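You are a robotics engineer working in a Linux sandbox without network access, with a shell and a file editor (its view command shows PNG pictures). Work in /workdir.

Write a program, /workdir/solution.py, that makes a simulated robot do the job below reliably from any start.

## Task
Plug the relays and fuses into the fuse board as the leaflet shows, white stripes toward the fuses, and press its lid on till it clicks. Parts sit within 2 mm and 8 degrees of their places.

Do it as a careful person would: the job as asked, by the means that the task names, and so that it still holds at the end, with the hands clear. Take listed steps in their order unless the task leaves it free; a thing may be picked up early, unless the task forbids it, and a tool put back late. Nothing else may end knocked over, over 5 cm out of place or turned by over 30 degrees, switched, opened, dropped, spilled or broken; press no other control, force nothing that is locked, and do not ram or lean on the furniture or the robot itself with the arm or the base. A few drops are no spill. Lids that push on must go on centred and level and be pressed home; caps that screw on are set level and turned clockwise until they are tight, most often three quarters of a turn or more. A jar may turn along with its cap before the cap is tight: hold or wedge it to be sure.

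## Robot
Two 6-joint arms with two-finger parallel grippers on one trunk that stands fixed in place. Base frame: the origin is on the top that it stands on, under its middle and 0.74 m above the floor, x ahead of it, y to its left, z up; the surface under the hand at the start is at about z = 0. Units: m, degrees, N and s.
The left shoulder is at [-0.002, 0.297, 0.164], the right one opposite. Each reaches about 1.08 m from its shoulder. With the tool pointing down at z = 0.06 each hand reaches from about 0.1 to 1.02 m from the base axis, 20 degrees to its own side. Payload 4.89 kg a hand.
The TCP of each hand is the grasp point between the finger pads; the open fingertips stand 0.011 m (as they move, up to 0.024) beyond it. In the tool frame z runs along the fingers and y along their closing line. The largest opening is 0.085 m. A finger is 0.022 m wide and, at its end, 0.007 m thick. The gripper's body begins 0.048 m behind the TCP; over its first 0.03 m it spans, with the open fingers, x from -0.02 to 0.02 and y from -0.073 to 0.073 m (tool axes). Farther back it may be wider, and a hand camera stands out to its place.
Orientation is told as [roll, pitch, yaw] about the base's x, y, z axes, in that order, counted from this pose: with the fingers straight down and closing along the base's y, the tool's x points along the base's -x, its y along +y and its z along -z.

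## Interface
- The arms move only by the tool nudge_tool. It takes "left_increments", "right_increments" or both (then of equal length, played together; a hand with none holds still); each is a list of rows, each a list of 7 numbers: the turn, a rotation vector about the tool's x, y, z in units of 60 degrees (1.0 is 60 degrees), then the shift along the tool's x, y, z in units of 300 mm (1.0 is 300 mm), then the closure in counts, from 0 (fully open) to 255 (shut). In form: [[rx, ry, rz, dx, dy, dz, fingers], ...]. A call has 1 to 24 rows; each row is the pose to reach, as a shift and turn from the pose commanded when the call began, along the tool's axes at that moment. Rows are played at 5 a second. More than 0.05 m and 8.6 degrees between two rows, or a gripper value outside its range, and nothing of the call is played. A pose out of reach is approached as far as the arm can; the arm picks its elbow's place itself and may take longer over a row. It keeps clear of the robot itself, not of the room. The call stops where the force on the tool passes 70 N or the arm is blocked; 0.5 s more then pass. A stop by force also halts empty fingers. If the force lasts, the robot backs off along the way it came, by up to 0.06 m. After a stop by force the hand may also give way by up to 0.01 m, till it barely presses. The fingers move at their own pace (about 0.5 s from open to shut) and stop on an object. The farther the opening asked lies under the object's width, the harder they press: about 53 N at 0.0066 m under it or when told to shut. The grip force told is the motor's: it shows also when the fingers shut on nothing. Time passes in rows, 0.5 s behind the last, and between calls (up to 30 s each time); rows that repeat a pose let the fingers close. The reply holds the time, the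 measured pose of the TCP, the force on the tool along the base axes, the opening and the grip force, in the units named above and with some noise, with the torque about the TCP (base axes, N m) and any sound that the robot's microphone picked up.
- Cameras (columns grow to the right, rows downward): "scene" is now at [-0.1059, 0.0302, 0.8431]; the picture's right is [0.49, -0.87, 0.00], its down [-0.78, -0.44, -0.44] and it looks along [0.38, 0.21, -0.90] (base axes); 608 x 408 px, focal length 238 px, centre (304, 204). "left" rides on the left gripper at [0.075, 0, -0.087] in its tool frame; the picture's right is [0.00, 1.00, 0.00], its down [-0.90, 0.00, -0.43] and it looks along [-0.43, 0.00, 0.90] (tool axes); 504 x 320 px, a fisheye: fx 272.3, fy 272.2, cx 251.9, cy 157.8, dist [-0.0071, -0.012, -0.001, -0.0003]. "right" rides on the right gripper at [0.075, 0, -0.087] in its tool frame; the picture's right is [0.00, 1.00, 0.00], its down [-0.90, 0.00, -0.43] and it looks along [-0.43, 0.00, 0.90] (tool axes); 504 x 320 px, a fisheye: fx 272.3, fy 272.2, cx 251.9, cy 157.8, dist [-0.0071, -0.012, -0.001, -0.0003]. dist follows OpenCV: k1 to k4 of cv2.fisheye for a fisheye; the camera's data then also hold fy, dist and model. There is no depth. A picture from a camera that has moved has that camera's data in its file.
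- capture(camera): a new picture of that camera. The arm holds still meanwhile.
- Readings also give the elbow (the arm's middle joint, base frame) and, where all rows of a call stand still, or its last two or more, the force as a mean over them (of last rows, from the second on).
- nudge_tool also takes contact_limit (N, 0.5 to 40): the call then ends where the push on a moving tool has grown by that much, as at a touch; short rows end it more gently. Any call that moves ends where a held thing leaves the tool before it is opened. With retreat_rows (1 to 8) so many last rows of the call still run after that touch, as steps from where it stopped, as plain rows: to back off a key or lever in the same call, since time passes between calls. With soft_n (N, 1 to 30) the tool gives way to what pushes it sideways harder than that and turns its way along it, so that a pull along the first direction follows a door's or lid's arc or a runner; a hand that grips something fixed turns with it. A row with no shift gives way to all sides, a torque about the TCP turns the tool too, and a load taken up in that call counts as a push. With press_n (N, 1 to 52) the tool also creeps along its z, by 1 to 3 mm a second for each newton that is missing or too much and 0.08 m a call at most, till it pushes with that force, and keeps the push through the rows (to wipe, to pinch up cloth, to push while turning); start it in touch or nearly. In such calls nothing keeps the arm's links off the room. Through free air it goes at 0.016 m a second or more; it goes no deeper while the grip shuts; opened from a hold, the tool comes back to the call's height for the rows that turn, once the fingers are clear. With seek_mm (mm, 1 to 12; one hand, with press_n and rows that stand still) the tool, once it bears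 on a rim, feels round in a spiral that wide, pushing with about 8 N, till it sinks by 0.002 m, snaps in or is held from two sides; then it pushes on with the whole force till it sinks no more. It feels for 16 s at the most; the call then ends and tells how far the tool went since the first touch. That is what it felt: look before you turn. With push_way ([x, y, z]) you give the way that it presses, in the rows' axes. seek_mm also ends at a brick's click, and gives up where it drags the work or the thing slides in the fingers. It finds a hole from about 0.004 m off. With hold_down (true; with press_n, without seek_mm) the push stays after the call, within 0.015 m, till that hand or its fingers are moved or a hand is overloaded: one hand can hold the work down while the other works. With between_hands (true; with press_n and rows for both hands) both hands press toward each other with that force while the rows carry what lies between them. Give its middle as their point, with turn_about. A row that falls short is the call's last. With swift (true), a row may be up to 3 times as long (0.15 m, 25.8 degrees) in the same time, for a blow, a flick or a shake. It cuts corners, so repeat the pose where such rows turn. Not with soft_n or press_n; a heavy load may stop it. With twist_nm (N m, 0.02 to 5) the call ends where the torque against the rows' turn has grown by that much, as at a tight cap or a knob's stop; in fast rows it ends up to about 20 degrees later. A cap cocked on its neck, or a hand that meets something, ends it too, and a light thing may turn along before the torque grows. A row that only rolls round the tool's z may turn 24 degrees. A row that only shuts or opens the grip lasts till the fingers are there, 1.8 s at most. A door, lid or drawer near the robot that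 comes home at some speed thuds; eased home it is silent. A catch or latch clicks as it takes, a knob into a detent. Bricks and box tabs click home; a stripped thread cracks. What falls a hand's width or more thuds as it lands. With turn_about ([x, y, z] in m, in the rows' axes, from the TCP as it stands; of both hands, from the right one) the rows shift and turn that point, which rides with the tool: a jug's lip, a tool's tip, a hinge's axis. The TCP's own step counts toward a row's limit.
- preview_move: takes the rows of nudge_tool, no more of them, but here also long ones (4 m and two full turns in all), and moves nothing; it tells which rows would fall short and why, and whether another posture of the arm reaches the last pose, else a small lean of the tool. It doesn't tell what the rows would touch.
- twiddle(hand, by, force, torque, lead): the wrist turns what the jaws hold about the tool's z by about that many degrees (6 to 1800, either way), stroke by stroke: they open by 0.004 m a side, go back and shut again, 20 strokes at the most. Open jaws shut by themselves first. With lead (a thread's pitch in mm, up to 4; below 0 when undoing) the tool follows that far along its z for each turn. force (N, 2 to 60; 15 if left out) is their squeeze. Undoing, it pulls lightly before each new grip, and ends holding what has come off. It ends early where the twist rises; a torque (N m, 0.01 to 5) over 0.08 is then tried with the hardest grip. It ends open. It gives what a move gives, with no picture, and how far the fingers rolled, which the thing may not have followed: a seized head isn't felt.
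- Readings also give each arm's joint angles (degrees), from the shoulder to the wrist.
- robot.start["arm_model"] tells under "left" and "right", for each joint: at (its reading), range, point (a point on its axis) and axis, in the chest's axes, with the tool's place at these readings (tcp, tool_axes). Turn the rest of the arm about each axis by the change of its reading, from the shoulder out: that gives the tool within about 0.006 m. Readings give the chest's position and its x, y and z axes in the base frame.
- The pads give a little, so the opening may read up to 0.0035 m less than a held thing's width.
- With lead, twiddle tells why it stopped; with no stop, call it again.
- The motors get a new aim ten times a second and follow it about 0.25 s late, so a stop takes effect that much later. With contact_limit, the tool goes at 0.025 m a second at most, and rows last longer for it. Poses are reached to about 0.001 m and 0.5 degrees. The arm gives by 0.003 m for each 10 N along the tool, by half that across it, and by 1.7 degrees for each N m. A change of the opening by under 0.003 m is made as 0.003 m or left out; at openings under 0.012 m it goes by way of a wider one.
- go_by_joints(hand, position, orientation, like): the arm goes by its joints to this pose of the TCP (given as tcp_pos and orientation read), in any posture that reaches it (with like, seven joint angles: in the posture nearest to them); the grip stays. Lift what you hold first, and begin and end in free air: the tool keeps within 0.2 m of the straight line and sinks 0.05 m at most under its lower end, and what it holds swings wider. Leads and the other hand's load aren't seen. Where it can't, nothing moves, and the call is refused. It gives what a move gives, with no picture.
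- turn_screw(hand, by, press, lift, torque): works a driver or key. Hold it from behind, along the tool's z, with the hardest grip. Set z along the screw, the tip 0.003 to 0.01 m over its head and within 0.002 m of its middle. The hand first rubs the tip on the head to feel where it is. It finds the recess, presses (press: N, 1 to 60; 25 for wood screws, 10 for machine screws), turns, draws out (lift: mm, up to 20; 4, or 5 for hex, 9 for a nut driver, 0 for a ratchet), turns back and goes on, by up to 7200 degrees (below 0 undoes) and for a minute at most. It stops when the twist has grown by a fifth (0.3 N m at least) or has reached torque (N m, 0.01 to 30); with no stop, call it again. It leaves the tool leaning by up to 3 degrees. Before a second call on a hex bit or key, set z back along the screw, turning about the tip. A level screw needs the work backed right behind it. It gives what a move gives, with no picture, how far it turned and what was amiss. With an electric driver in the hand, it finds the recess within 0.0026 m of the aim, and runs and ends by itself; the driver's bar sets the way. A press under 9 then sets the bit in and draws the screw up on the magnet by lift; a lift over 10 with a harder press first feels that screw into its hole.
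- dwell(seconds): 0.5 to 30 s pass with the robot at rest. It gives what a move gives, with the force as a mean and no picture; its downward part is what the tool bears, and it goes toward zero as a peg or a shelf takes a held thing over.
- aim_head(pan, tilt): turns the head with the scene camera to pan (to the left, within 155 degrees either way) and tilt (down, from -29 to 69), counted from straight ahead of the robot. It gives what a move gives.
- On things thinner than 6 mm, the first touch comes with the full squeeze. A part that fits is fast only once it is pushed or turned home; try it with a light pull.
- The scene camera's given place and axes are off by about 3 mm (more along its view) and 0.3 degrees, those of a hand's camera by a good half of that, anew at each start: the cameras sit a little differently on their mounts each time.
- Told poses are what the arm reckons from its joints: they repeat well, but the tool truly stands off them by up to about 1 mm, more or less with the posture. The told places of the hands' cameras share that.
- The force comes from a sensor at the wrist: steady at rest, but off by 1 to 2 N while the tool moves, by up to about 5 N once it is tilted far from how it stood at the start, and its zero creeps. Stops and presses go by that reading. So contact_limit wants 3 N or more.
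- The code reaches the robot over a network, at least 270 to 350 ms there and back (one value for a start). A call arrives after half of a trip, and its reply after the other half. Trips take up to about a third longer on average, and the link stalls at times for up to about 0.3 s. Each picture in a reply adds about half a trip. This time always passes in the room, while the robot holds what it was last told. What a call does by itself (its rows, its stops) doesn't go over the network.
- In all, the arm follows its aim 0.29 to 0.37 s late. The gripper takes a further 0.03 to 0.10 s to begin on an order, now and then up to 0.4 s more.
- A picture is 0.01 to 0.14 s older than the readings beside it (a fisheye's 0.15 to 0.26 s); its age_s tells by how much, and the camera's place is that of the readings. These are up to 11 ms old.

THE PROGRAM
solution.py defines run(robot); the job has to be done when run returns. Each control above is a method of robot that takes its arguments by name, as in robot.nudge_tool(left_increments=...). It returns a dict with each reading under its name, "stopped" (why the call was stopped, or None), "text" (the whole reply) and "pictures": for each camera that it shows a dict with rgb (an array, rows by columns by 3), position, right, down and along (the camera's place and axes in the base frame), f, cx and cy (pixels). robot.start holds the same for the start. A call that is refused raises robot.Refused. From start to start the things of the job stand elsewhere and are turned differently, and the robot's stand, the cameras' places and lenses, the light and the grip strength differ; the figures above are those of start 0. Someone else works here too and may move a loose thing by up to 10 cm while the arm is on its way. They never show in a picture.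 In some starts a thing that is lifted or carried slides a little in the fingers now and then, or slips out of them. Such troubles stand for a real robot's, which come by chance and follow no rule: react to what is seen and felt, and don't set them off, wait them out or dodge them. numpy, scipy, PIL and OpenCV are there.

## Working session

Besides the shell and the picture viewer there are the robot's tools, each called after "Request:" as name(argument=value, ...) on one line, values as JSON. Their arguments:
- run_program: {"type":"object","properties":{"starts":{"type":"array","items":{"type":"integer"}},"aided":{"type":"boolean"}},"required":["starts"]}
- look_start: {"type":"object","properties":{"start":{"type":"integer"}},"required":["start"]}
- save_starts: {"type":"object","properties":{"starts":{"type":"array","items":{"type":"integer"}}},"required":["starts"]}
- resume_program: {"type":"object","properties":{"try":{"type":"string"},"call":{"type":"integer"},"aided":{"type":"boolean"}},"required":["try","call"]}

Start 0 reads:
time: 0.0
left_tcp_pos: [0.5604, 0.0186, 0.2549]
left_orientation: [0.0, 0.0, 0.0]
left_wrist_force: [0.0, 0.0, 0.0]
left_torque: [0.0, 0.0, 0.0]
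left_gripper_width: 0.0851
left_finger_force: 0.1
left_joint angles: [26.7, 19.4, 0.0, 80.6, 100.0, 90.0, 26.6]
left_elbow: [0.183, 0.35, 0.5651]
right_tcp_pos: [0.5132, -0.282, 0.272]
right_orientation: [0.0, 0.0, 0.0]
right_wrist_force: [0.0, 0.0, 0.0]
right_torque: [0.0, 0.0, 0.0]
right_gripper_width: 0.0851
right_finger_force: 0.1
right_joint angles: [0.5, -4.1, 0.0, 105.0, 100.9, 90.0, 0.5]
right_elbow: [0.0291, -0.4131, 0.588]
chest position: [0.0, 0.0001, 0.1638]
chest axes: [[1.0, 0.0, 0.0], [0.0, 1.0, 0.0], [0.0, 0.0, 1.0]]
head pan, tilt: [29.2, 64.0]
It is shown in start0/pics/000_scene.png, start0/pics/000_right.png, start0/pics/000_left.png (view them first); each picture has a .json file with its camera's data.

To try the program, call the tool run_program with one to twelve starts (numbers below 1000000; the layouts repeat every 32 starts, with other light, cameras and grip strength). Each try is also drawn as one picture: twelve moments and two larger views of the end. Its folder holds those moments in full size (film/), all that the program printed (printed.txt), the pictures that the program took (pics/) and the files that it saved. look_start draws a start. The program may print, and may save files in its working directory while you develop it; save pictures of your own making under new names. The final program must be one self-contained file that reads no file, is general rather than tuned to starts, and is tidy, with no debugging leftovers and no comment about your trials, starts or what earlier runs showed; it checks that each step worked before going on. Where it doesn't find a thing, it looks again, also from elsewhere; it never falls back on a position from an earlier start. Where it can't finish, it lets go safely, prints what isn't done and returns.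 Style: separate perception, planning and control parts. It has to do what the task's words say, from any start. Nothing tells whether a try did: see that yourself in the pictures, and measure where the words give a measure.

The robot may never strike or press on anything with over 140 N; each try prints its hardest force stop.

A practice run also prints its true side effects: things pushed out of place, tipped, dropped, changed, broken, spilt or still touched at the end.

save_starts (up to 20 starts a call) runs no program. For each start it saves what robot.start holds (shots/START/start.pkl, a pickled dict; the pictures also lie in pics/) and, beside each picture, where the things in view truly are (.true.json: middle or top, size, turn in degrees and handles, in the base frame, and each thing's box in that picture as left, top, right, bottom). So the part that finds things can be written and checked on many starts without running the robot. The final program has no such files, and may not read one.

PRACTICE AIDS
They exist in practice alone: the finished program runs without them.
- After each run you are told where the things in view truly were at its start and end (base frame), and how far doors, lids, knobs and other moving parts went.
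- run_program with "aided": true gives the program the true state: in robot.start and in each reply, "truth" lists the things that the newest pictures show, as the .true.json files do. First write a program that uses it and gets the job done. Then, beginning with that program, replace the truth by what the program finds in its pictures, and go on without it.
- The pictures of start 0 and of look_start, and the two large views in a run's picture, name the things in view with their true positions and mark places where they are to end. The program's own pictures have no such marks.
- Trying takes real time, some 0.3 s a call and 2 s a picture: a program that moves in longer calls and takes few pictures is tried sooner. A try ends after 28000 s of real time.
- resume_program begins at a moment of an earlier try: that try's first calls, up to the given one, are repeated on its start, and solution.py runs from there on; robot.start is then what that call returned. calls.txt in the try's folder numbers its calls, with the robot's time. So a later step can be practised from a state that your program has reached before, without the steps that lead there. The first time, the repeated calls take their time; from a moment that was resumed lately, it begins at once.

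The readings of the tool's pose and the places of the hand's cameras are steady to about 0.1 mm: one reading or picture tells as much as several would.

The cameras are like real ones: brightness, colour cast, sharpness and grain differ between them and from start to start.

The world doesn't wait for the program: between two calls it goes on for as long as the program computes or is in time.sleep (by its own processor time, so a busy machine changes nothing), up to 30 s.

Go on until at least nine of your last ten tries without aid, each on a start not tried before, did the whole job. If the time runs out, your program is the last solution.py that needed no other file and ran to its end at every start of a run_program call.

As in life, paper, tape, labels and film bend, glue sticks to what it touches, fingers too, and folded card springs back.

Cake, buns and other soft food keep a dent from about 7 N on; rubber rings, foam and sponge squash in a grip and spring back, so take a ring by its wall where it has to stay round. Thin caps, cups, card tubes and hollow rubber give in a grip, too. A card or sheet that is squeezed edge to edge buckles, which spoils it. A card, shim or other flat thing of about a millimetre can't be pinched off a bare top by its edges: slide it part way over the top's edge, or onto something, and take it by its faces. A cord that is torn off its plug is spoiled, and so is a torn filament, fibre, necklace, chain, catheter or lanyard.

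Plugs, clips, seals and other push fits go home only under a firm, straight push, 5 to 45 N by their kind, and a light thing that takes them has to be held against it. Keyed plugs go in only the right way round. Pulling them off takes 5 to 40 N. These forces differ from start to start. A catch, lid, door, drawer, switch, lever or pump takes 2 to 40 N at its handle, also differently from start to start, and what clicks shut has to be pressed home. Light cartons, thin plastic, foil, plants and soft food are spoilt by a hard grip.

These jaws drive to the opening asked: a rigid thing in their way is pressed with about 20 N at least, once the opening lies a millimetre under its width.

```bash
cd /workdir; ls -laR . | head -50; cat start0/pics/*.json; nproc; free -g; python3 -V; pip list 2>/dev/null
```

```text
.:
total 16
drwxr-xr-x  4 agent agent 4096 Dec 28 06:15 .
drwxr-xr-x 22 root  root  4096 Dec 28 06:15 ..
drwxr-xr-x  2 agent agent 4096 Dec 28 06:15 pics
drwxr-xr-x  3 agent agent 4096 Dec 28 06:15 start0

./pics:
total 8
drwxr-xr-x 2 agent agent 4096 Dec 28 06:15 .
drwxr-xr-x 4 agent agent 4096 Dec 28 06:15 ..

./start0:
total 12
drwxr-xr-x 3 agent agent 4096 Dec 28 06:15 .
drwxr-xr-x 4 agent agent 4096 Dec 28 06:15 ..
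drwxr-xr-x 2 agent agent 4096 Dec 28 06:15 pics

./start0/pics:
total 816
drwxr-xr-x 2 agent agent   4096 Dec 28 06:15 .
drwxr-xr-x 3 agent agent   4096 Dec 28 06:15 ..
-rw-r--r-- 1 agent agent    269 Jan  1  1970 000_left.json
-rw-r--r-- 1 agent agent 187128 Jan  1  1970 000_left.png
-rw-r--r-- 1 agent agent    271 Jan  1  1970 000_right.json
-rw-r--r-- 1 agent agent 240396 Jan  1  1970 000_right.png
-rw-r--r-- 1 agent agent    199 Jan  1  1970 000_scene.json
-rw-r--r-- 1 agent agent 384134 Jan  1  1970 000_scene.png
{"position": [0.4855, 0.019, 0.3422], "right": [0.0005, 1.0, 0.0013], "down": [0.9022, -0.001, 0.4315], "along": [0.4315, 0.001, -0.9022], "f": 272.3, "cx": 251.9, "cy": 157.8, "fy": 272.2, "dist": [-0.0071, -0.012, -0.001, -0.0003], "model": "fisheye", "age_s": 0.168}{"position": [0.4375, -0.2828, 0.3596], "right": [0.0001, 1.0, 0.0017], "down": [0.902, -0.0009, 0.4317], "along": [0.4317, 0.0016, -0.902], "f": 272.3, "cx": 251.9, "cy": 157.8, "fy": 272.2, "dist": [-0.0071, -0.012, -0.001, -0.0003], "model": "fisheye", "age_s": 0.171}{"position": [-0.1059, 0.0302, 0.8431], "right": [0.4882, -0.8728, 0.0], "down": [-0.7845, -0.4388, -0.4381], "along": [0.3824, 0.2139, -0.8989], "f": 237.5, "cx": 304.0, "cy": 204.0, "age_s": 0.052}2
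               total        used        free      shared  buff/cache   available
Mem:               3           0           3           0           0           3
Swap:              0           0           0
Python 3.13.15
```

View /workdir/start0/pics/000_scene.png

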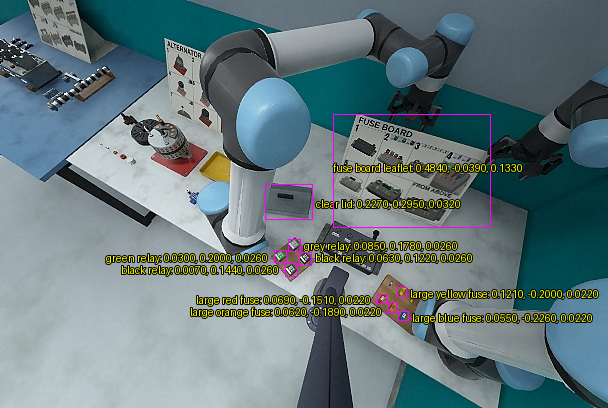

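View /workdir/start0/pics/000_right.png

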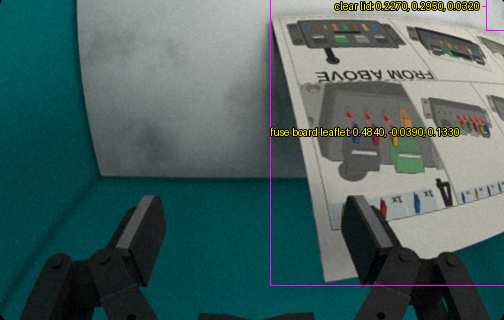

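View /workdir/start0/pics/000_left.png

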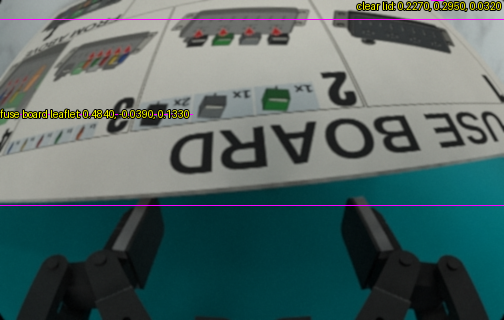

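Request:
save_starts(starts=[0,1,2,3,4,5,6,7,8,9,10,11,12,13,14,15])

```text
shots/0: start.pkl, pics/000_scene.true.json, pics/000_right.true.json, pics/000_left.true.json
shots/1: start.pkl, pics/000_scene.true.json, pics/000_right.true.json, pics/000_left.true.json
shots/2: start.pkl, pics/000_scene.true.json, pics/000_right.true.json, pics/000_left.true.json
shots/3: start.pkl, pics/000_scene.true.json, pics/000_right.true.json, pics/000_left.true.json
shots/4: start.pkl, pics/000_scene.true.json, pics/000_right.true.json, pics/000_left.true.json
shots/5: start.pkl, pics/000_scene.true.json, pics/000_right.true.json, pics/000_left.true.json
shots/6: start.pkl, pics/000_scene.true.json, pics/000_right.true.json, pics/000_left.true.json
shots/7: start.pkl, pics/000_scene.true.json, pics/000_right.true.json, pics/000_left.true.json
shots/8: start.pkl, pics/000_scene.true.json, pics/000_right.true.json, pics/000_left.true.json
shots/9: start.pkl, pics/000_scene.true.json, pics/000_right.true.json, pics/000_left.true.json
shots/10: start.pkl, pics/000_scene.true.json, pics/000_right.true.json, pics/000_left.true.json
shots/11: start.pkl, pics/000_scene.true.json, pics/000_right.true.json, pics/000_left.true.json
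shots/12: start.pkl, pics/000_scene.true.json, pics/000_right.true.json, pics/000_left.true.json
shots/13: start.pkl, pics/000_scene.true.json, pics/000_right.true.json, pics/000_left.true.json
shots/14: start.pkl, pics/000_scene.true.json, pics/000_right.true.json, pics/000_left.true.json
shots/15: start.pkl, pics/000_scene.true.json, pics/000_right.true.json, pics/000_left.true.json
```

Request:
look_start(start=1)

```text
time: 0.0
left_tcp_pos: [0.5899, 0.1152, 0.2661]
left_orientation: [0.0, 0.0, 0.0]
left_wrist_force: [0.0, 0.0, 0.0]
left_torque: [0.0, 0.0, 0.0]
left_gripper_width: 0.0853
left_finger_force: 0.1
left_joint angles: [17.3, 15.0, 0.0, 84.7, 99.8, 90.0, 17.3]
left_elbow: [0.1629, 0.3809, 0.5752]
right_tcp_pos: [0.4288, -0.3614, 0.2636]
right_orientation: [0.1, 0.0, 0.0]
right_wrist_force: [0.0, 0.0, 0.0]
right_torque: [0.0, 0.0, 0.0]
right_gripper_width: 0.0853
right_finger_force: 0.0
right_joint angles: [-12.1, -19.1, 0.0, 117.9, 98.8, 89.9, -12.1]
right_elbow: [-0.0739, -0.384, 0.5661]
chest position: [-0.0002, 0.0, 0.1639]
chest axes: [[1.0, 0.0, 0.0], [0.0, 1.0, 0.0], [0.0, 0.0, 1.0]]
head pan, tilt: [1.6, 71.7]
pictures: runs/002_start1/pics/000_scene.png, runs/002_start1/pics/000_right.png, runs/002_start1/pics/000_left.png
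```

```bash
cd /workdir; cat shots/0/pics/000_scene.true.json; echo; cat shots/1/pics/000_scene.true.json; python3 -c "
import pickle
d=pickle.load(open('shots/0/start.pkl','rb'))
for k,v in d.items():
    if k=='pictures':
        for c,p in v.items(): print(c,{a:(b if a!='rgb' else b.shape) for a,b in p.items()})
    else: print(k,v)
"; python3 -c "
import cv2,scipy,numpy,PIL;print(cv2.__version__,scipy.__version__,numpy.__version__,PIL.__version__)"; python3 -c "import matplotlib"; python3 -c "import torch"; which gcc g++ cc
```

```text
{"time_s": 0.0, "things": [{"name": "large blue fuse", "centre": [0.055, -0.226, 0.022], "size": [0.009, 0.029, 0.034], "yaw": -101.0, "tilt": 0, "foot_top_z": [0.005, 0.04], "box": [398, 311, 408, 320]}, {"name": "large yellow fuse", "centre": [0.121, -0.2, 0.022], "size": [0.009, 0.029, 0.034], "yaw": -101.0, "tilt": 0, "foot_top_z": [0.005, 0.04], "box": [397, 287, 406, 296]}, {"name": "large red fuse", "centre": [0.069, -0.151, 0.022], "size": [0.009, 0.029, 0.034], "yaw": -101.0, "tilt": 0, "foot_top_z": [0.005, 0.04], "box": [377, 294, 386, 303]}, {"name": "large orange fuse", "centre": [0.062, -0.189, 0.022], "size": [0.009, 0.029, 0.034], "yaw": -101.0, "tilt": 0, "foot_top_z": [0.005, 0.04], "box": [388, 302, 396, 312]}, {"name": "black relay", "centre": [0.007, 0.144, 0.026], "size": [0.028, 0.028, 0.037], "yaw": -112.0, "tilt": 0, "foot_top_z": [0.007, 0.044], "box": [285, 263, 297, 276]}, {"name": "grey relay", "centre": [0.085, 0.178, 0.026], "size": [0.028, 0.028, 0.037], "yaw": -112.0, "tilt": 0, "foot_top_z": [0.007, 0.044], "box": [288, 239, 300, 251]}, {"name": "green relay", "centre": [0.03, 0.2, 0.026], "size": [0.028, 0.028, 0.037], "yaw": -112.0, "tilt": 0, "foot_top_z": [0.007, 0.044], "box": [274, 250, 286, 262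]}, {"name": "black relay", "centre": [0.063, 0.122, 0.026], "size": [0.028, 0.028, 0.037], "yaw": -112.0, "tilt": 0, "foot_top_z": [0.007, 0.044], "box": [299, 252, 311, 265]}, {"name": "clear lid", "centre": [0.227, 0.295, 0.032], "size": [0.191, 0.115, 0.064], "yaw": -69.0, "tilt": 0, "foot_top_z": [0.0, 0.064], "box": [265, 184, 312, 219]}, {"name": "fuse board leaflet", "centre": [0.484, -0.039, 0.133], "size": [0.42, 0.193, 0.265], "yaw": -84.0, "tilt": 0, "foot_top_z": [0.0, 0.265], "box": [333, 114, 490, 227]}]}
{"time_s": 0.0, "things": [{"name": "large blue fuse", "centre": [0.207, -0.232, 0.022], "size": [0.009, 0.029, 0.034], "yaw": -83.0, "tilt": 0, "foot_top_z": [0.005, 0.04], "box": [378, 187, 384, 198]}, {"name": "large yellow fuse", "centre": [0.262, -0.187, 0.022], "size": [0.009, 0.029, 0.034], "yaw": -83.0, "tilt": 0, "foot_top_z": [0.005, 0.04], "box": [364, 171, 369, 181]}, {"name": "large red fuse", "centre": [0.198, -0.157, 0.022], "size": [0.009, 0.029, 0.034], "yaw": -83.0, "tilt": 0, "foot_top_z": [0.005, 0.04], "box": [355, 189, 360, 200]}, {"name": "large green fuse", "centre": [0.271, -0.262, 0.022], "size": [0.009, 0.029, 0.034], "yaw": -83.0, "tilt": 0, "foot_top_z": [0.005, 0.04], "box": [386, 168, 393, 179]}, {"name": "large orange fuse", "centre": [0.202, -0.194, 0.022], "size": [0.009, 0.029, 0.034], "yaw": -83.0, "tilt": 0, "foot_top_z": [0.005, 0.04], "box": [367, 188, 372, 199]}, {"name": "small yellow fuse", "centre": [0.267, -0.225, 0.021], "size": [0.005, 0.019, 0.019], "yaw": -83.0, "tilt": 0, "foot_top_z": [0.012, 0.03]}, {"name": "small red fuse", "centre": [0.212, -0.27, 0.021], "size": [0.005, 0.019, 0.019], "yaw": -83.0, "tilt": 0, "foot_top_z": [0.012, 0.03]}, {"name": "small blue fuse", "centre": [0.257, -0.149, 0.021], "size":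 [0.005, 0.019, 0.019], "yaw": -83.0, "tilt": 0, "foot_top_z": [0.012, 0.03]}, {"name": "black relay", "centre": [0.01, 0.169, 0.026], "size": [0.028, 0.028, 0.037], "yaw": -87.0, "tilt": 0, "foot_top_z": [0.007, 0.044], "box": [242, 246, 254, 257]}, {"name": "grey relay", "centre": [0.067, 0.232, 0.026], "size": [0.028, 0.028, 0.037], "yaw": -87.0, "tilt": 0, "foot_top_z": [0.007, 0.044], "box": [223, 226, 235, 237]}, {"name": "green relay", "centre": [0.007, 0.229, 0.026], "size": [0.028, 0.028, 0.037], "yaw": -87.0, "tilt": 0, "foot_top_z": [0.007, 0.044], "box": [222, 246, 234, 257]}, {"name": "black relay", "centre": [0.07, 0.172, 0.026], "size": [0.028, 0.028, 0.037], "yaw": -87.0, "tilt": 0, "foot_top_z": [0.007, 0.044], "box": [244, 226, 255, 237]}, {"name": "clear lid", "centre": [0.212, 0.261, 0.032], "size": [0.191, 0.115, 0.064], "yaw": -68.0, "tilt": 0, "foot_top_z": [0.0, 0.064], "box": [191, 162, 260, 214]}, {"name": "fuse board leaflet", "centre": [0.463, -0.025, 0.133], "size": [0.42, 0.193, 0.265], "yaw": -103.0, "tilt": 0, "foot_top_z": [0.0, 0.265], "box": [251, 37, 403, 163]}, {"name": "fuse block", "centre": [0.235, -0.209, 0.009], "size": [0.156, 0.11, 0.018], "yaw": -83.0, "tilt": 0, "foot_top_z": [0.0, 0.018], "box": [346, 168, 399, 205]}]}stopped None
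text time: 0.0
left_tcp_pos: [0.5604, 0.0186, 0.2549]
left_orientation: [0.0, 0.0, 0.0]
left_wrist_force: [0.0, 0.0, 0.0]
left_torque: [0.0, 0.0, 0.0]
left_gripper_width: 0.0851
left_finger_force: 0.1
left_joint angles: [26.7, 19.4, 0.0, 80.6, 100.0, 90.0, 26.6]
left_elbow: [0.183, 0.35, 0.5651]
right_tcp_pos: [0.5132, -0.282, 0.272]
right_orientation: [0.0, 0.0, 0.0]
right_wrist_force: [0.0, 0.0, 0.0]
right_torque: [0.0, 0.0, 0.0]
right_gripper_width: 0.0851
right_finger_force: 0.1
right_joint angles: [0.5, -4.1, 0.0, 105.0, 100.9, 90.0, 0.5]
right_elbow: [0.0291, -0.4131, 0.588]
chest position: [0.0, 0.0001, 0.1638]
chest axes: [[1.0, 0.0, 0.0], [0.0, 1.0, 0.0], [0.0, 0.0, 1.0]]
head pan, tilt: [29.2, 64.0]
time 0.0
left_tcp_pos [0.5604, 0.0186, 0.2549]
left_orientation [0.0, 0.0, 0.0]
left_wrist_force [0.0, 0.0, 0.0]
left_torque [0.0, 0.0, 0.0]
left_gripper_width 0.0851
left_finger_force 0.1
left_joint angles [26.7, 19.4, 0.0, 80.6, 100.0, 90.0, 26.6]
left_elbow [0.183, 0.35, 0.5651]
right_tcp_pos [0.5132, -0.282, 0.272]
right_orientation [0.0, 0.0, 0.0]
right_wrist_force [0.0, 0.0, 0.0]
right_torque [0.0, 0.0, 0.0]
right_gripper_width 0.0851
right_finger_force 0.1
right_joint angles [0.5, -4.1, 0.0, 105.0, 100.9, 90.0, 0.5]
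right_elbow [0.0291, -0.4131, 0.588]
chest position [0.0, 0.0001, 0.1638]
chest axes [[1.0, 0.0, 0.0], [0.0, 1.0, 0.0], [0.0, 0.0, 1.0]]
head pan, tilt [29.2, 64.0]
scene {'position': array([-0.1059,  0.0302,  0.8431]), 'right': array([ 0.4882, -0.8728,  0.    ]), 'down': array([-0.7845, -0.4388, -0.4381]), 'along': array([ 0.3824,  0.2139, -0.8989]), 'f': 237.5, 'cx': 304.0, 'cy': 204.0, 'age_s': 0.052, 'rgb': (408, 608, 3)}
right {'position': array([ 0.4375, -0.2828,  0.3596]), 'right': array([1.0e-04, 1.0e+00, 1.7e-03]), 'down': array([ 9.020e-01, -9.000e-04,  4.317e-01]), 'along': array([ 0.4317,  0.0016, -0.902 ]), 'f': 272.3, 'cx': 251.9, 'cy': 157.8, 'fy': 272.2, 'dist': array([-0.0071, -0.012 , -0.001 , -0.0003]), 'model': 'fisheye', 'age_s': 0.171, 'rgb': (320, 504, 3)}
left {'position': array([0.4855, 0.019 , 0.3422]), 'right': array([5.0e-04, 1.0e+00, 1.3e-03]), 'down': array([ 0.9022, -0.001 ,  0.4315]), 'along': array([ 0.4315,  0.001 , -0.9022]), 'f': 272.3, 'cx': 251.9, 'cy': 157.8, 'fy': 272.2, 'dist': array([-0.0071, -0.012 , -0.001 , -0.0003]), 'model': 'fisheye', 'age_s': 0.168, 'rgb': (320, 504, 3)}
arm_model {'left': {'at': [26.67, 19.41, 0.0, 80.57, 100.01, 89.98, 26.63], 'range': [[-170.0, 170.0], [-95.0, 112.0], [0.0, 0.0], [2.0, 164.0], [-66.0, 273.0], [-170.0, 170.0], [-175.0, 175.0]], 'point': [[0.06, 0.42, 0.0], [-0.0019, 0.2967, 0.0], [-0.0019, 0.2967, 0.0], [0.1831, 0.3503, 0.4009], [0.5281, 0.1771, 0.3329], [0.4711, 0.0636, 0.3329], [0.5605, 0.0187, 0.233]], 'axis': [[0.0, 0.0, -1.0], [0.4488, 0.8936, 0.0], [0.0, 0.0, 0.0], [0.4488, 0.8936, 0.0], [-0.4488, -0.8936, 0.0], [0.8936, -0.4488, 0.0005], [-0.0003, 0.0005, 1.0]], 'slides': [False, False, False, False, False, False, False], 'tcp': [0.5605, 0.0186, 0.0909], 'tool_axes': [[-1.0, 0.0006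, -0.0003], [0.0006, 1.0, -0.0005], [0.0003, -0.0005, -1.0]]}, 'right': {'at': [0.51, -4.14, 0.0, 105.0, 100.89, 90.0, 0.5], 'range': [[-170.0, 170.0], [-95.0, 112.0], [0.0, 0.0], [2.0, 164.0], [-66.0, 273.0], [-170.0, 170.0], [-175.0, 175.0]], 'point': [[0.06, -0.42, 0.0], [0.0588, -0.282, 0.0], [0.0588, -0.282, 0.0], [0.0292, -0.4133, 0.4239], [0.4142, -0.4099, 0.3501], [0.4131, -0.2829, 0.3501], [0.5131, -0.282, 0.2501]], 'axis': [[0.0, 0.0, 1.0], [-0.0089, 1.0, 0.0], [0.0, 0.0, 0.0], [-0.0089, 1.0, 0.0], [0.0089, -1.0, 0.0], [-1.0, -0.0089, -0.0006], [0.0006, 0.0, -1.0]], 'slides': [False, False, False, False, False, False, False], 'tcp': [0.5132, -0.282, 0.1081], 'tool_axes': [[-1.0, -0.0001, -0.0006], [-0.0001, 1.0, 0.0], [0.0006, 0.0, -1.0]]}}
4.12.0 1.16.1 2.3.5 12.3.0Traceback (most recent call last):
  File "<string>", line 1, in <module>
    import matplotlib
ModuleNotFoundError: No module named 'matplotlib'
Traceback (most recent call last):
  File "<string>", line 1, in <module>
    import torch
ModuleNotFoundError: No module named 'torch'
which: no gcc in (/usr/local/sbin:/usr/local/bin:/usr/sbin:/usr/bin:/sbin:/bin)
which: no g++ in (/usr/local/sbin:/usr/local/bin:/usr/sbin:/usr/bin:/sbin:/bin)
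which: no cc in (/usr/local/sbin:/usr/local/bin:/usr/sbin:/usr/bin:/sbin:/bin)
```

View /workdir/runs/002_start1/pics/000_scene.png

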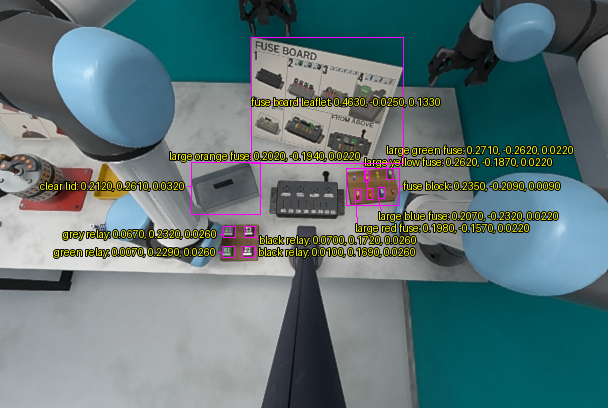

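Request:
save_starts(starts=[16,17,18,19])

```text
shots/16: start.pkl, pics/000_scene.true.json, pics/000_right.true.json, pics/000_left.true.json
shots/17: start.pkl, pics/000_scene.true.json, pics/000_right.true.json, pics/000_left.true.json
shots/18: start.pkl, pics/000_scene.true.json, pics/000_right.true.json, pics/000_left.true.json
shots/19: start.pkl, pics/000_scene.true.json, pics/000_right.true.json, pics/000_left.true.json
```

```bash
cd /workdir; mkdir -p dev tmp; cat > dev/summ.py <<'E'
import pickle,json,glob,numpy as np,cv2
ims=[]
for s in range(20):
    d=pickle.load(open(f'shots/{s}/start.pkl','rb'))
    T={}
    for c in ['scene','left','right']:
        for t in json.load(open(f'shots/{s}/pics/000_{c}.true.json'))['things']:
            T[(t['name'],tuple(t['centre']))]=t
    print(s,d['left_tcp_pos'],d['right_tcp_pos'],d['head pan, tilt'],d['pictures']['scene']['position'],d['pictures']['scene']['f'],d['pictures']['left']['f'],d['arm_model']['left']['point'][0], len(T))
    for t in T.values():
        if 'fuse' not in t['name'] or 'b' in t['name'].split()[1][0] and 'blue' not in t['name']:
            if 'relay' in t['name'] and 'green' not in t['name'] and 'block' not in t['name']: continue
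            print('    ',t['name'],t['centre'],t['size'],t['yaw'])
    ims.append(d['pictures']['scene']['rgb'][:,:,::-1])
for k in range(2):
    m=np.vstack([np.hstack(ims[k*9+3*r:k*9+3*r+3]) for r in range(3)])
    cv2.imwrite(f'tmp/m{k}.png',m)
E
python3 dev/summ.py
```

```text
0 [0.5604, 0.0186, 0.2549] [0.5132, -0.282, 0.272] [29.2, 64.0] [-0.1059  0.0302  0.8431] 237.5 272.3 [0.06, 0.42, 0.0] 10
     green relay [0.03, 0.2, 0.026] [0.028, 0.028, 0.037] -112.0
     clear lid [0.227, 0.295, 0.032] [0.191, 0.115, 0.064] -69.0
     fuse board leaflet [0.484, -0.039, 0.133] [0.42, 0.193, 0.265] -84.0
1 [0.5899, 0.1152, 0.2661] [0.4288, -0.3614, 0.2636] [1.6, 71.7] [-0.108   0.0015  0.8354] 273.5 272.3 [0.06, 0.42, 0.0] 15
     green relay [0.007, 0.229, 0.026] [0.028, 0.028, 0.037] -87.0
     clear lid [0.212, 0.261, 0.032] [0.191, 0.115, 0.064] -68.0
     fuse board leaflet [0.463, -0.025, 0.133] [0.42, 0.193, 0.265] -103.0
     fuse block [0.235, -0.209, 0.009] [0.156, 0.11, 0.018] -83.0
2 [0.5608, -0.0247, 0.3203] [0.3932, -0.4004, 0.3535] [-7.9, 69.9] [-0.106  -0.0075  0.837 ] 257.0 272.3 [0.06, 0.42, 0.0] 12
     green relay [0.076, 0.166, 0.026] [0.028, 0.028, 0.037] -88.0
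     clear lid [0.334, 0.184, 0.032] [0.191, 0.115, 0.064] -93.0
     fuse board leaflet [0.407, -0.148, 0.133] [0.42, 0.193, 0.265] -94.0
3 [0.5421, 0.1443, 0.2688] [0.4406, -0.3465, 0.2693] [4.1, 70.5] [-0.1065  0.0039  0.8365] 310.0 272.3 [0.06, 0.42, 0.0] 15
     green relay [0.014, 0.26, 0.026] [0.028, 0.028, 0.037] -97.0
     clear lid [0.231, 0.229, 0.032] [0.191, 0.115, 0.064] -88.0
     fuse board leaflet [0.466, 0.042, 0.133] [0.42, 0.193, 0.265] -85.0
     fuse block [0.249, -0.206, 0.009] [0.156, 0.11, 0.018] -73.0
4 [0.5608, 0.0133, 0.3233] [0.3217, -0.3493, 0.3566] [10.3, 65.9] [-0.1014  0.0106  0.8411] 266.3 272.3 [0.06, 0.42, 0.0] 12
     green relay [0.042, 0.185, 0.026] [0.028, 0.028, 0.037] -86.0
     clear lid [0.286, 0.224, 0.032] [0.191, 0.115, 0.064] -97.0
     fuse board leaflet [0.501, -0.096, 0.133] [0.42, 0.193, 0.265] -82.0
5 [0.4744, 0.017, 0.2694] [0.332, -0.3384, 0.3094] [5.6, 71.6] [-0.1082  0.005   0.8355] 308.5 272.3 [0.06, 0.42, 0.0] 12
     green relay [0.04, 0.253, 0.026] [0.028, 0.028, 0.037] -113.0
     clear lid [0.228, 0.231, 0.032] [0.191, 0.115, 0.064] -89.0
     fuse board leaflet [0.457, 0.031, 0.133] [0.42, 0.193, 0.265] -100.0
     fuse block [0.079, -0.205, 0.009] [0.156, 0.11, 0.018] -127.0
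6 [0.5594, -0.0447, 0.3057] [0.3607, -0.4296, 0.3139] [12.9, 69.4] [-0.1063  0.0123  0.8376] 295.7 272.3 [0.06, 0.42, 0.0] 11
     green relay [0.01, 0.207, 0.026] [0.028, 0.028, 0.037] -92.0
     clear lid [0.238, 0.193, 0.032] [0.191, 0.115, 0.064] -88.0
     fuse board leaflet [0.433, -0.073, 0.133] [0.42, 0.193, 0.265] -96.0
7 [0.5303, 0.1829, 0.3262] [0.5105, -0.2326, 0.2919] [-0.9, 71.6] [-1.079e-01 -8.000e-04  8.354e-01] 315.8 272.3 [0.06, 0.42, 0.0] 10
     green relay [0.042, 0.248, 0.026] [0.028, 0.028, 0.037] -56.0
     clear lid [0.257, 0.258, 0.032] [0.191, 0.115, 0.064] -95.0
     fuse board leaflet [0.494, -0.093, 0.133] [0.42, 0.193, 0.265] -90.0
8 [0.5578, 0.0616, 0.3273] [0.4082, -0.3858, 0.2916] [2.5, 68.8] [-0.1042  0.0024  0.8382] 289.1 272.3 [0.06, 0.42, 0.0] 15
     green relay [0.052, 0.245, 0.026] [0.028, 0.028, 0.037] -97.0
     clear lid [0.298, 0.249, 0.032] [0.191, 0.115, 0.064] -86.0
     fuse board leaflet [0.426, -0.097, 0.133] [0.42, 0.193, 0.265] -89.0
     fuse block [0.208, -0.275, 0.009] [0.156, 0.11, 0.018] -117.0
9 [0.5933, 0.0788, 0.2583] [0.4228, -0.3695, 0.2614] [-0.8, 66.3] [-0.101  -0.0009  0.8406] 294.2 272.3 [0.06, 0.42, 0.0] 15
     green relay [0.05, 0.205, 0.026] [0.028, 0.028, 0.037] -123.0
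     clear lid [0.254, 0.271, 0.032] [0.191, 0.115, 0.064] -76.0
     fuse board leaflet [0.484, -0.012, 0.133] [0.42, 0.193, 0.265] -87.0
     fuse block [0.196, -0.228, 0.009] [0.156, 0.11, 0.018] -54.0
10 [0.4747, 0.0126, 0.2845] [0.3197, -0.3506, 0.3043] [-6.8, 71.6] [-0.1082 -0.0062  0.8355] 257.9 272.3 [0.06, 0.42, 0.0] 15
     green relay [0.058, 0.19, 0.026] [0.028, 0.028, 0.037] -114.0
     clear lid [0.252, 0.271, 0.032] [0.191, 0.115, 0.064] -101.0
     fuse board leaflet [0.482, 0.018, 0.133] [0.42, 0.193, 0.265] -98.0
     fuse block [0.229, -0.293, 0.009] [0.156, 0.11, 0.018] -95.0
11 [0.56, 0.0418, 0.3212] [0.3372, -0.3338, 0.3517] [1.3, 61.1] [-0.0946  0.0014  0.8463] 288.4 272.3 [0.06, 0.42, 0.0] 15
     green relay [0.07, 0.274, 0.026] [0.028, 0.028, 0.037] -94.0
     clear lid [0.243, 0.259, 0.032] [0.191, 0.115, 0.064] -89.0
     fuse board leaflet [0.466, -0.046, 0.133] [0.42, 0.193, 0.265] -83.0
     fuse block [0.16, -0.26, 0.009] [0.156, 0.11, 0.018] -124.0
12 [0.5344, 0.1711, 0.329] [0.4901, -0.2727, 0.2893] [-0.3, 68.5] [-1.037e-01 -3.000e-04  8.384e-01] 243.4 272.3 [0.06, 0.42, 0.0] 10
     green relay [0.01, 0.264, 0.026] [0.028, 0.028, 0.037] -76.0
     clear lid [0.27, 0.274, 0.032] [0.191, 0.115, 0.064] -58.0
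     fuse board leaflet [0.39, -0.08, 0.133] [0.42, 0.193, 0.265] -82.0
13 [0.5449, 0.1354, 0.2534] [0.4767, -0.2954, 0.2812] [4.5, 71.4] [-0.1077  0.0041  0.8357] 313.2 272.3 [0.06, 0.42, 0.0] 11
     green relay [0.071, 0.214, 0.026] [0.028, 0.028, 0.037] -92.0
     clear lid [0.25, 0.258, 0.032] [0.191, 0.115, 0.064] -85.0
     fuse board leaflet [0.462, -0.125, 0.133] [0.42, 0.193, 0.265] -70.0
14 [0.5507, 0.1084, 0.277] [0.5843, -0.3413, 0.2695] [15.4, 71.0] [-0.109  0.014  0.836] 266.8 272.3 [0.06, 0.42, 0.0] 9
     clear lid [0.263, 0.232, 0.032] [0.191, 0.115, 0.064] -83.0
     fuse board leaflet [0.481, 0.005, 0.133] [0.42, 0.193, 0.265] -82.0
15 [0.3876, -0.0145, 0.357] [0.3259, -0.3453, 0.2972] [10.0, 67.6] [-0.1035  0.0099  0.8393] 247.5 272.3 [0.06, 0.42, 0.0] 15
     green relay [0.033, 0.188, 0.026] [0.028, 0.028, 0.037] -84.0
     clear lid [0.313, 0.267, 0.032] [0.191, 0.115, 0.064] -107.0
     fuse board leaflet [0.398, -0.088, 0.133] [0.42, 0.193, 0.265] -104.0
     fuse block [0.123, -0.244, 0.009] [0.156, 0.11, 0.018] -100.0
16 [0.5596, 0.0358, 0.278] [0.405, -0.3885, 0.3143] [6.8, 64.0] [-0.0986  0.0073  0.8431] 243.3 272.3 [0.06, 0.42, 0.0] 13
     green relay [0.027, 0.232, 0.026] [0.028, 0.028, 0.037] -103.0
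     clear lid [0.211, 0.245, 0.032] [0.191, 0.115, 0.064] -96.0
     fuse board leaflet [0.47, 0.132, 0.133] [0.42, 0.193, 0.265] -93.0
17 [0.3867, -0.0333, 0.3414] [0.4418, -0.4298, 0.3425] [10.1, 67.8] [-0.1037  0.01    0.8391] 276.7 272.3 [0.06, 0.42, 0.0] 14
     green relay [0.063, 0.185, 0.026] [0.028, 0.028, 0.037] -105.0
     clear lid [0.249, 0.204, 0.032] [0.191, 0.115, 0.064] -84.0
     fuse board leaflet [0.476, -0.071, 0.133] [0.42, 0.193, 0.265] -87.0
18 [0.5579, 0.0606, 0.3019] [0.4106, -0.383, 0.2508] [19.8, 58.8] [-0.096   0.023   0.8489] 254.7 272.3 [0.06, 0.42, 0.0] 14
     clear lid [0.255, 0.216, 0.032] [0.191, 0.115, 0.064] -95.0
     fuse board leaflet [0.487, 0.091, 0.133] [0.42, 0.193, 0.265] -103.0
     fuse block [0.205, -0.268, 0.009] [0.156, 0.11, 0.018] -104.0
19 [0.3877, -0.0298, 0.3503] [0.3029, -0.3655, 0.2991] [-8.6, 71.7] [-0.1086 -0.0078  0.8353] 235.5 272.3 [0.06, 0.42, 0.0] 14
     green relay [0.031, 0.271, 0.026] [0.028, 0.028, 0.037] -73.0
     clear lid [0.222, 0.215, 0.032] [0.191, 0.115, 0.064] -94.0
     fuse board leaflet [0.427, 0.074, 0.133] [0.42, 0.193, 0.265] -90.0
     fuse block [0.057, -0.238, 0.009] [0.156, 0.11, 0.018] -90.0
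```

View /workdir/tmp/m0.png

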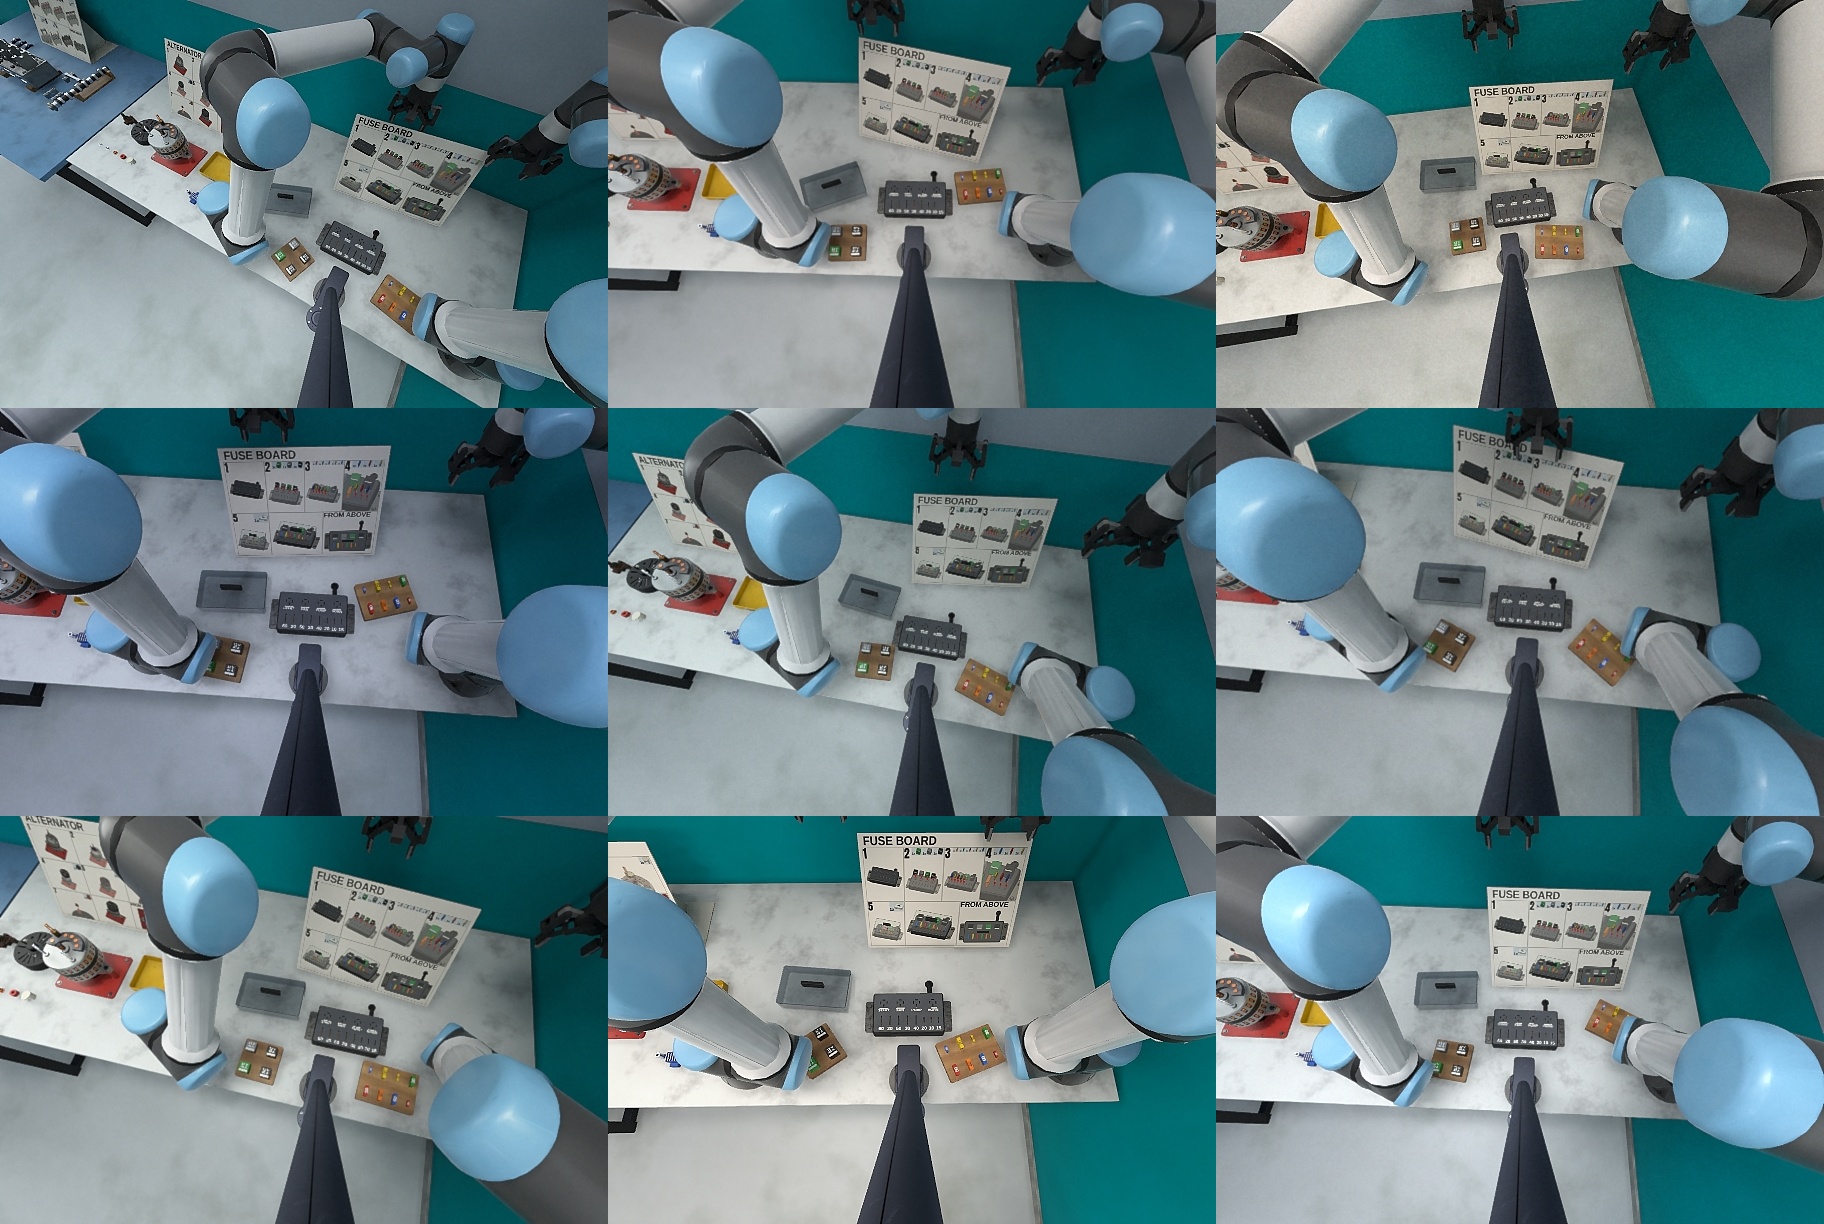

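View /workdir/tmp/m1.png

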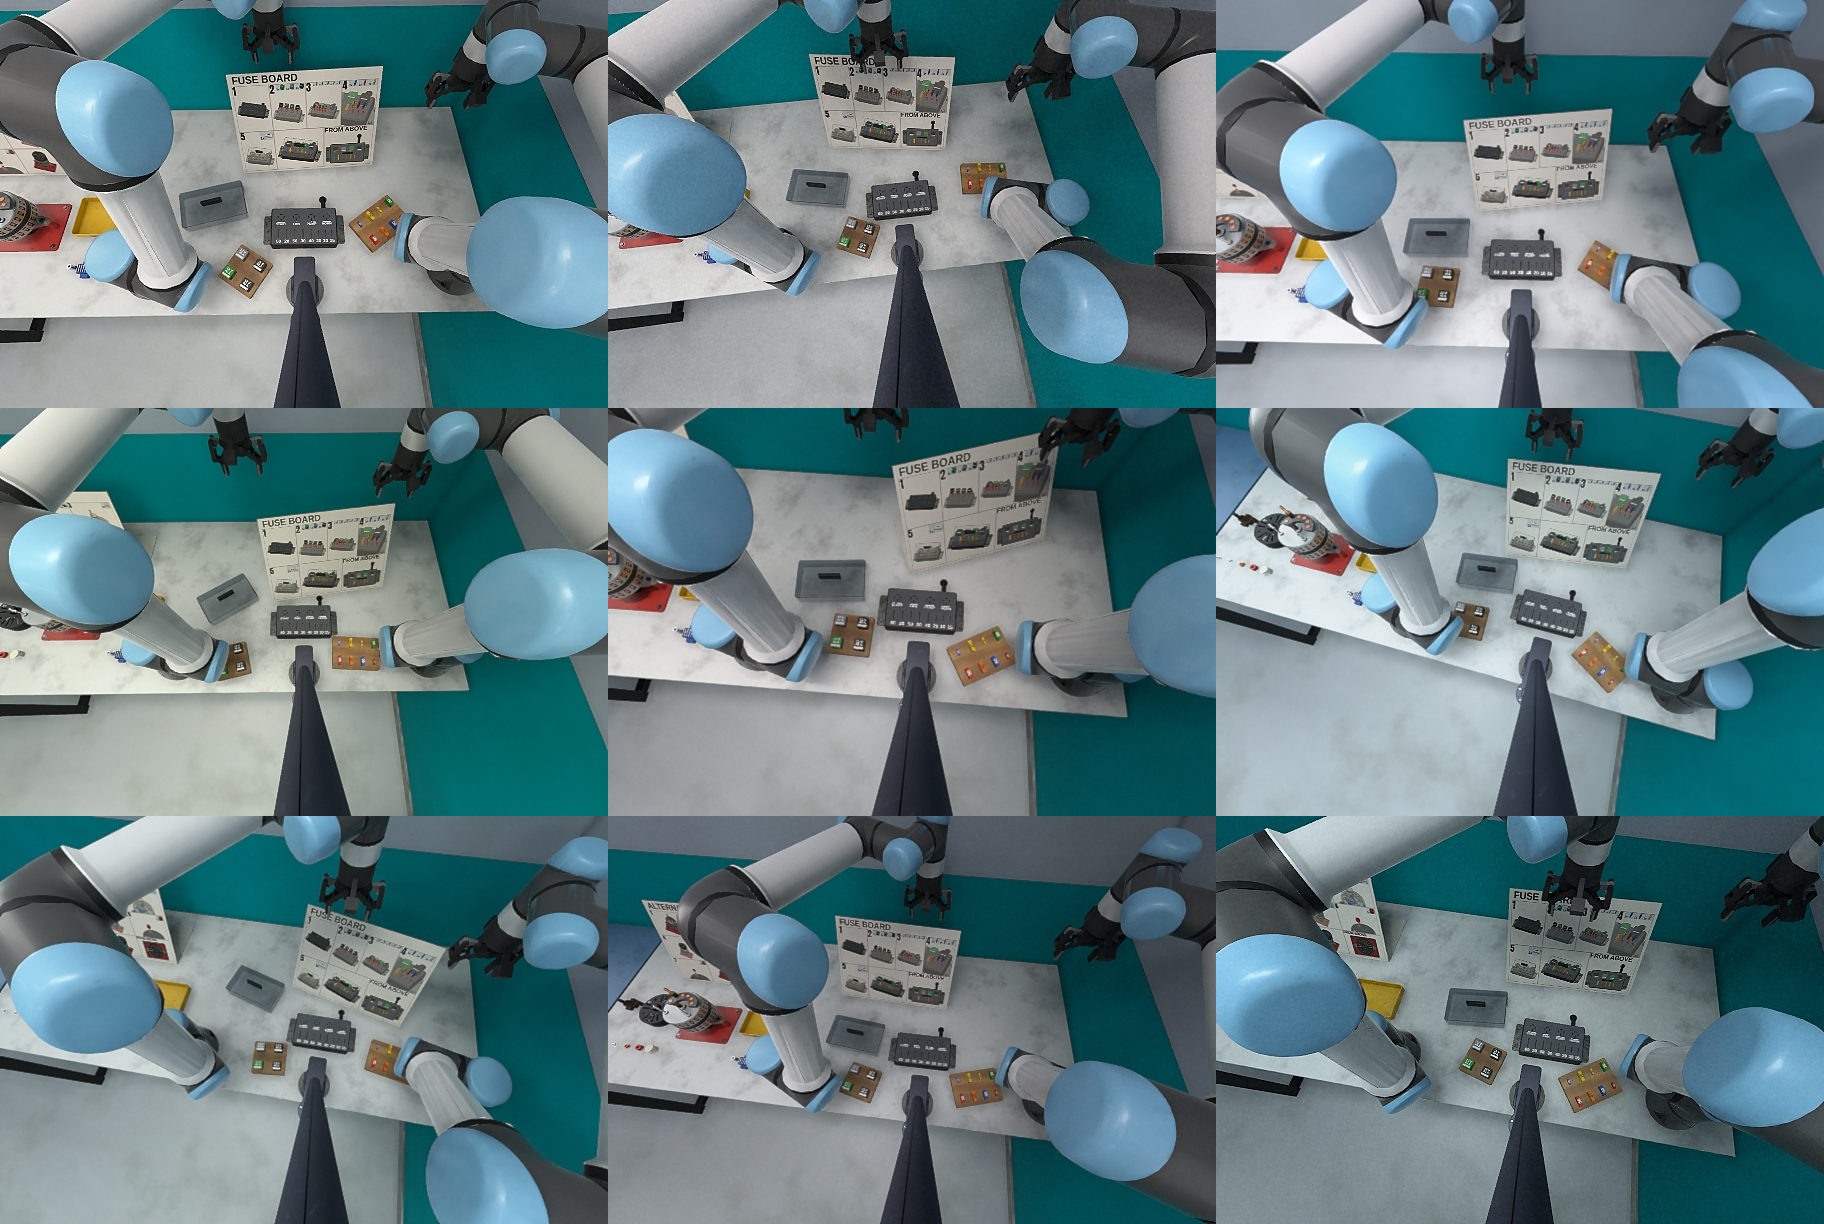

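```bash
cd /workdir; cat > dev/base.py <<'E'
import numpy as np, cv2, pickle
from scipy.spatial.transform import Rotation as Rot
R0=np.diag([-1.0,1.0,-1.0])
def ori(r=0,p=0,y=0): return Rot.from_euler('xyz',[r,p,y],degrees=True).as_matrix()@R0
class Arm:
    def __init__(s,robot,side):
        s.robot=robot; s.side=side; s.read(robot.start); s.p,s.R=s.mp.copy(),s.mR.copy(); s.g=0
    def read(s,r):
        s.last=r
        s.mp=np.array(r[s.side+'_tcp_pos'],float); s.mR=ori(*r[s.side+'_orientation'])
        s.F=np.array(r[s.side+'_wrist_force']); s.w=r[s.side+'_gripper_width']
    def rows(s,poses):
        return [[*(Rot.from_matrix(s.R.T@R).as_rotvec()/np.radians(60)),*(s.R.T@(p-s.p)/0.3),g] for p,R,g in poses]
    def play(s,poses,**kw):
        rows=[[float(v) for v in r] for r in s.rows(poses)]
        r=s.robot.nudge_tool(**{s.side+'_increments':rows},**kw)
        s.read(r); s.g=poses[-1][2]
        if r['stopped'] or kw.get('press_n'):
            s.p,s.R=s.mp.copy(),s.mR.copy()
        else: s.p,s.R=poses[-1][0].copy(),poses[-1][1].copy()
        return r
    def go(s,p=None,R=None,g=None,step=0.045,hold=0,**kw):
        p=s.p if p is None else np.array(p,float); R=s.R if R is None else R; g=s.g if g is None else g
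        rv=Rot.from_matrix(R@s.R.T).as_rotvec()
        n=int(max(1,np.ceil(np.linalg.norm(p-s.p)/step),np.ceil(np.degrees(np.linalg.norm(rv))/8)))
        poses=[(s.p+(p-s.p)*k/n,Rot.from_rotvec(rv*k/n).as_matrix()@s.R,g) for k in range(1,n+1)]
        poses+=[poses[-1]]*hold
        for i in range(0,len(poses),24):
            r=s.play(poses[i:i+24],**kw)
            if r['stopped']:
                print('STOPPED',s.side,r['stopped']); break
        return r
LOG=[]
def snap(robot,cam,name):
    r=robot.capture(camera=cam)
    pic=r['pictures'][cam]
    pickle.dump({k:v for k,v in r.items()},open(name+'.pkl','wb'))
    cv2.imwrite(name+'.png',pic['rgb'][:,:,::-1])
    return r
E
cat > dev/e1.py <<'E'
def run(robot):
    L=Arm(robot,'left'); Rr=Arm(robot,'right')
    r=L.go(L.p*[1,1,0]+[0,0,0.36]); print(r['text']); print(r.keys()); print(r['pictures'].keys())
    r=L.go([0.25,0.0,0.36],ori())
    r=L.go([0.22,0.0,0.16],ori()); print(r['text'])
    r=snap(robot,'left','board_hi'); print(r['text'])
    r=L.go([0.19,0.0,0.085],ori()); print(r['text'])
    snap(robot,'left','board_lo')
    r=L.go([0.22,0.0,0.2],ori())
    for i,y in enumerate([0.09,-0.02,-0.13]):
        r=L.go([0.32,y,0.2],ori(0,-35,0)); print(L.mp,r['left_orientation'])
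        snap(robot,'left','leaf%d'%i)
    r=L.go([0.25,0.1,0.25],ori())
    r=L.go([0.21,0.26,0.15],ori()); print(r['text'])
    snap(robot,'left','lid')
    r=L.go([0.15,0.2,0.15],ori(0,0,-90)); print(r['text'])
    r=L.go([0.04,0.2,0.10],ori(0,0,-90)); print(r['text'])
    snap(robot,'left','relays')
    snap(robot,'scene','scene1')
    r=Rr.go(Rr.p*[1,1,0]+[0,0,0.36]); 
    r=Rr.go([0.235,-0.21,0.36],ori())
    r=Rr.go([0.235,-0.21,0.09],ori()); print(r['text'])
    snap(robot,'right','fuses')
    snap(robot,'scene','scene2')
E
cat dev/base.py dev/e1.py > solution.py
```

```text
(no output)
```

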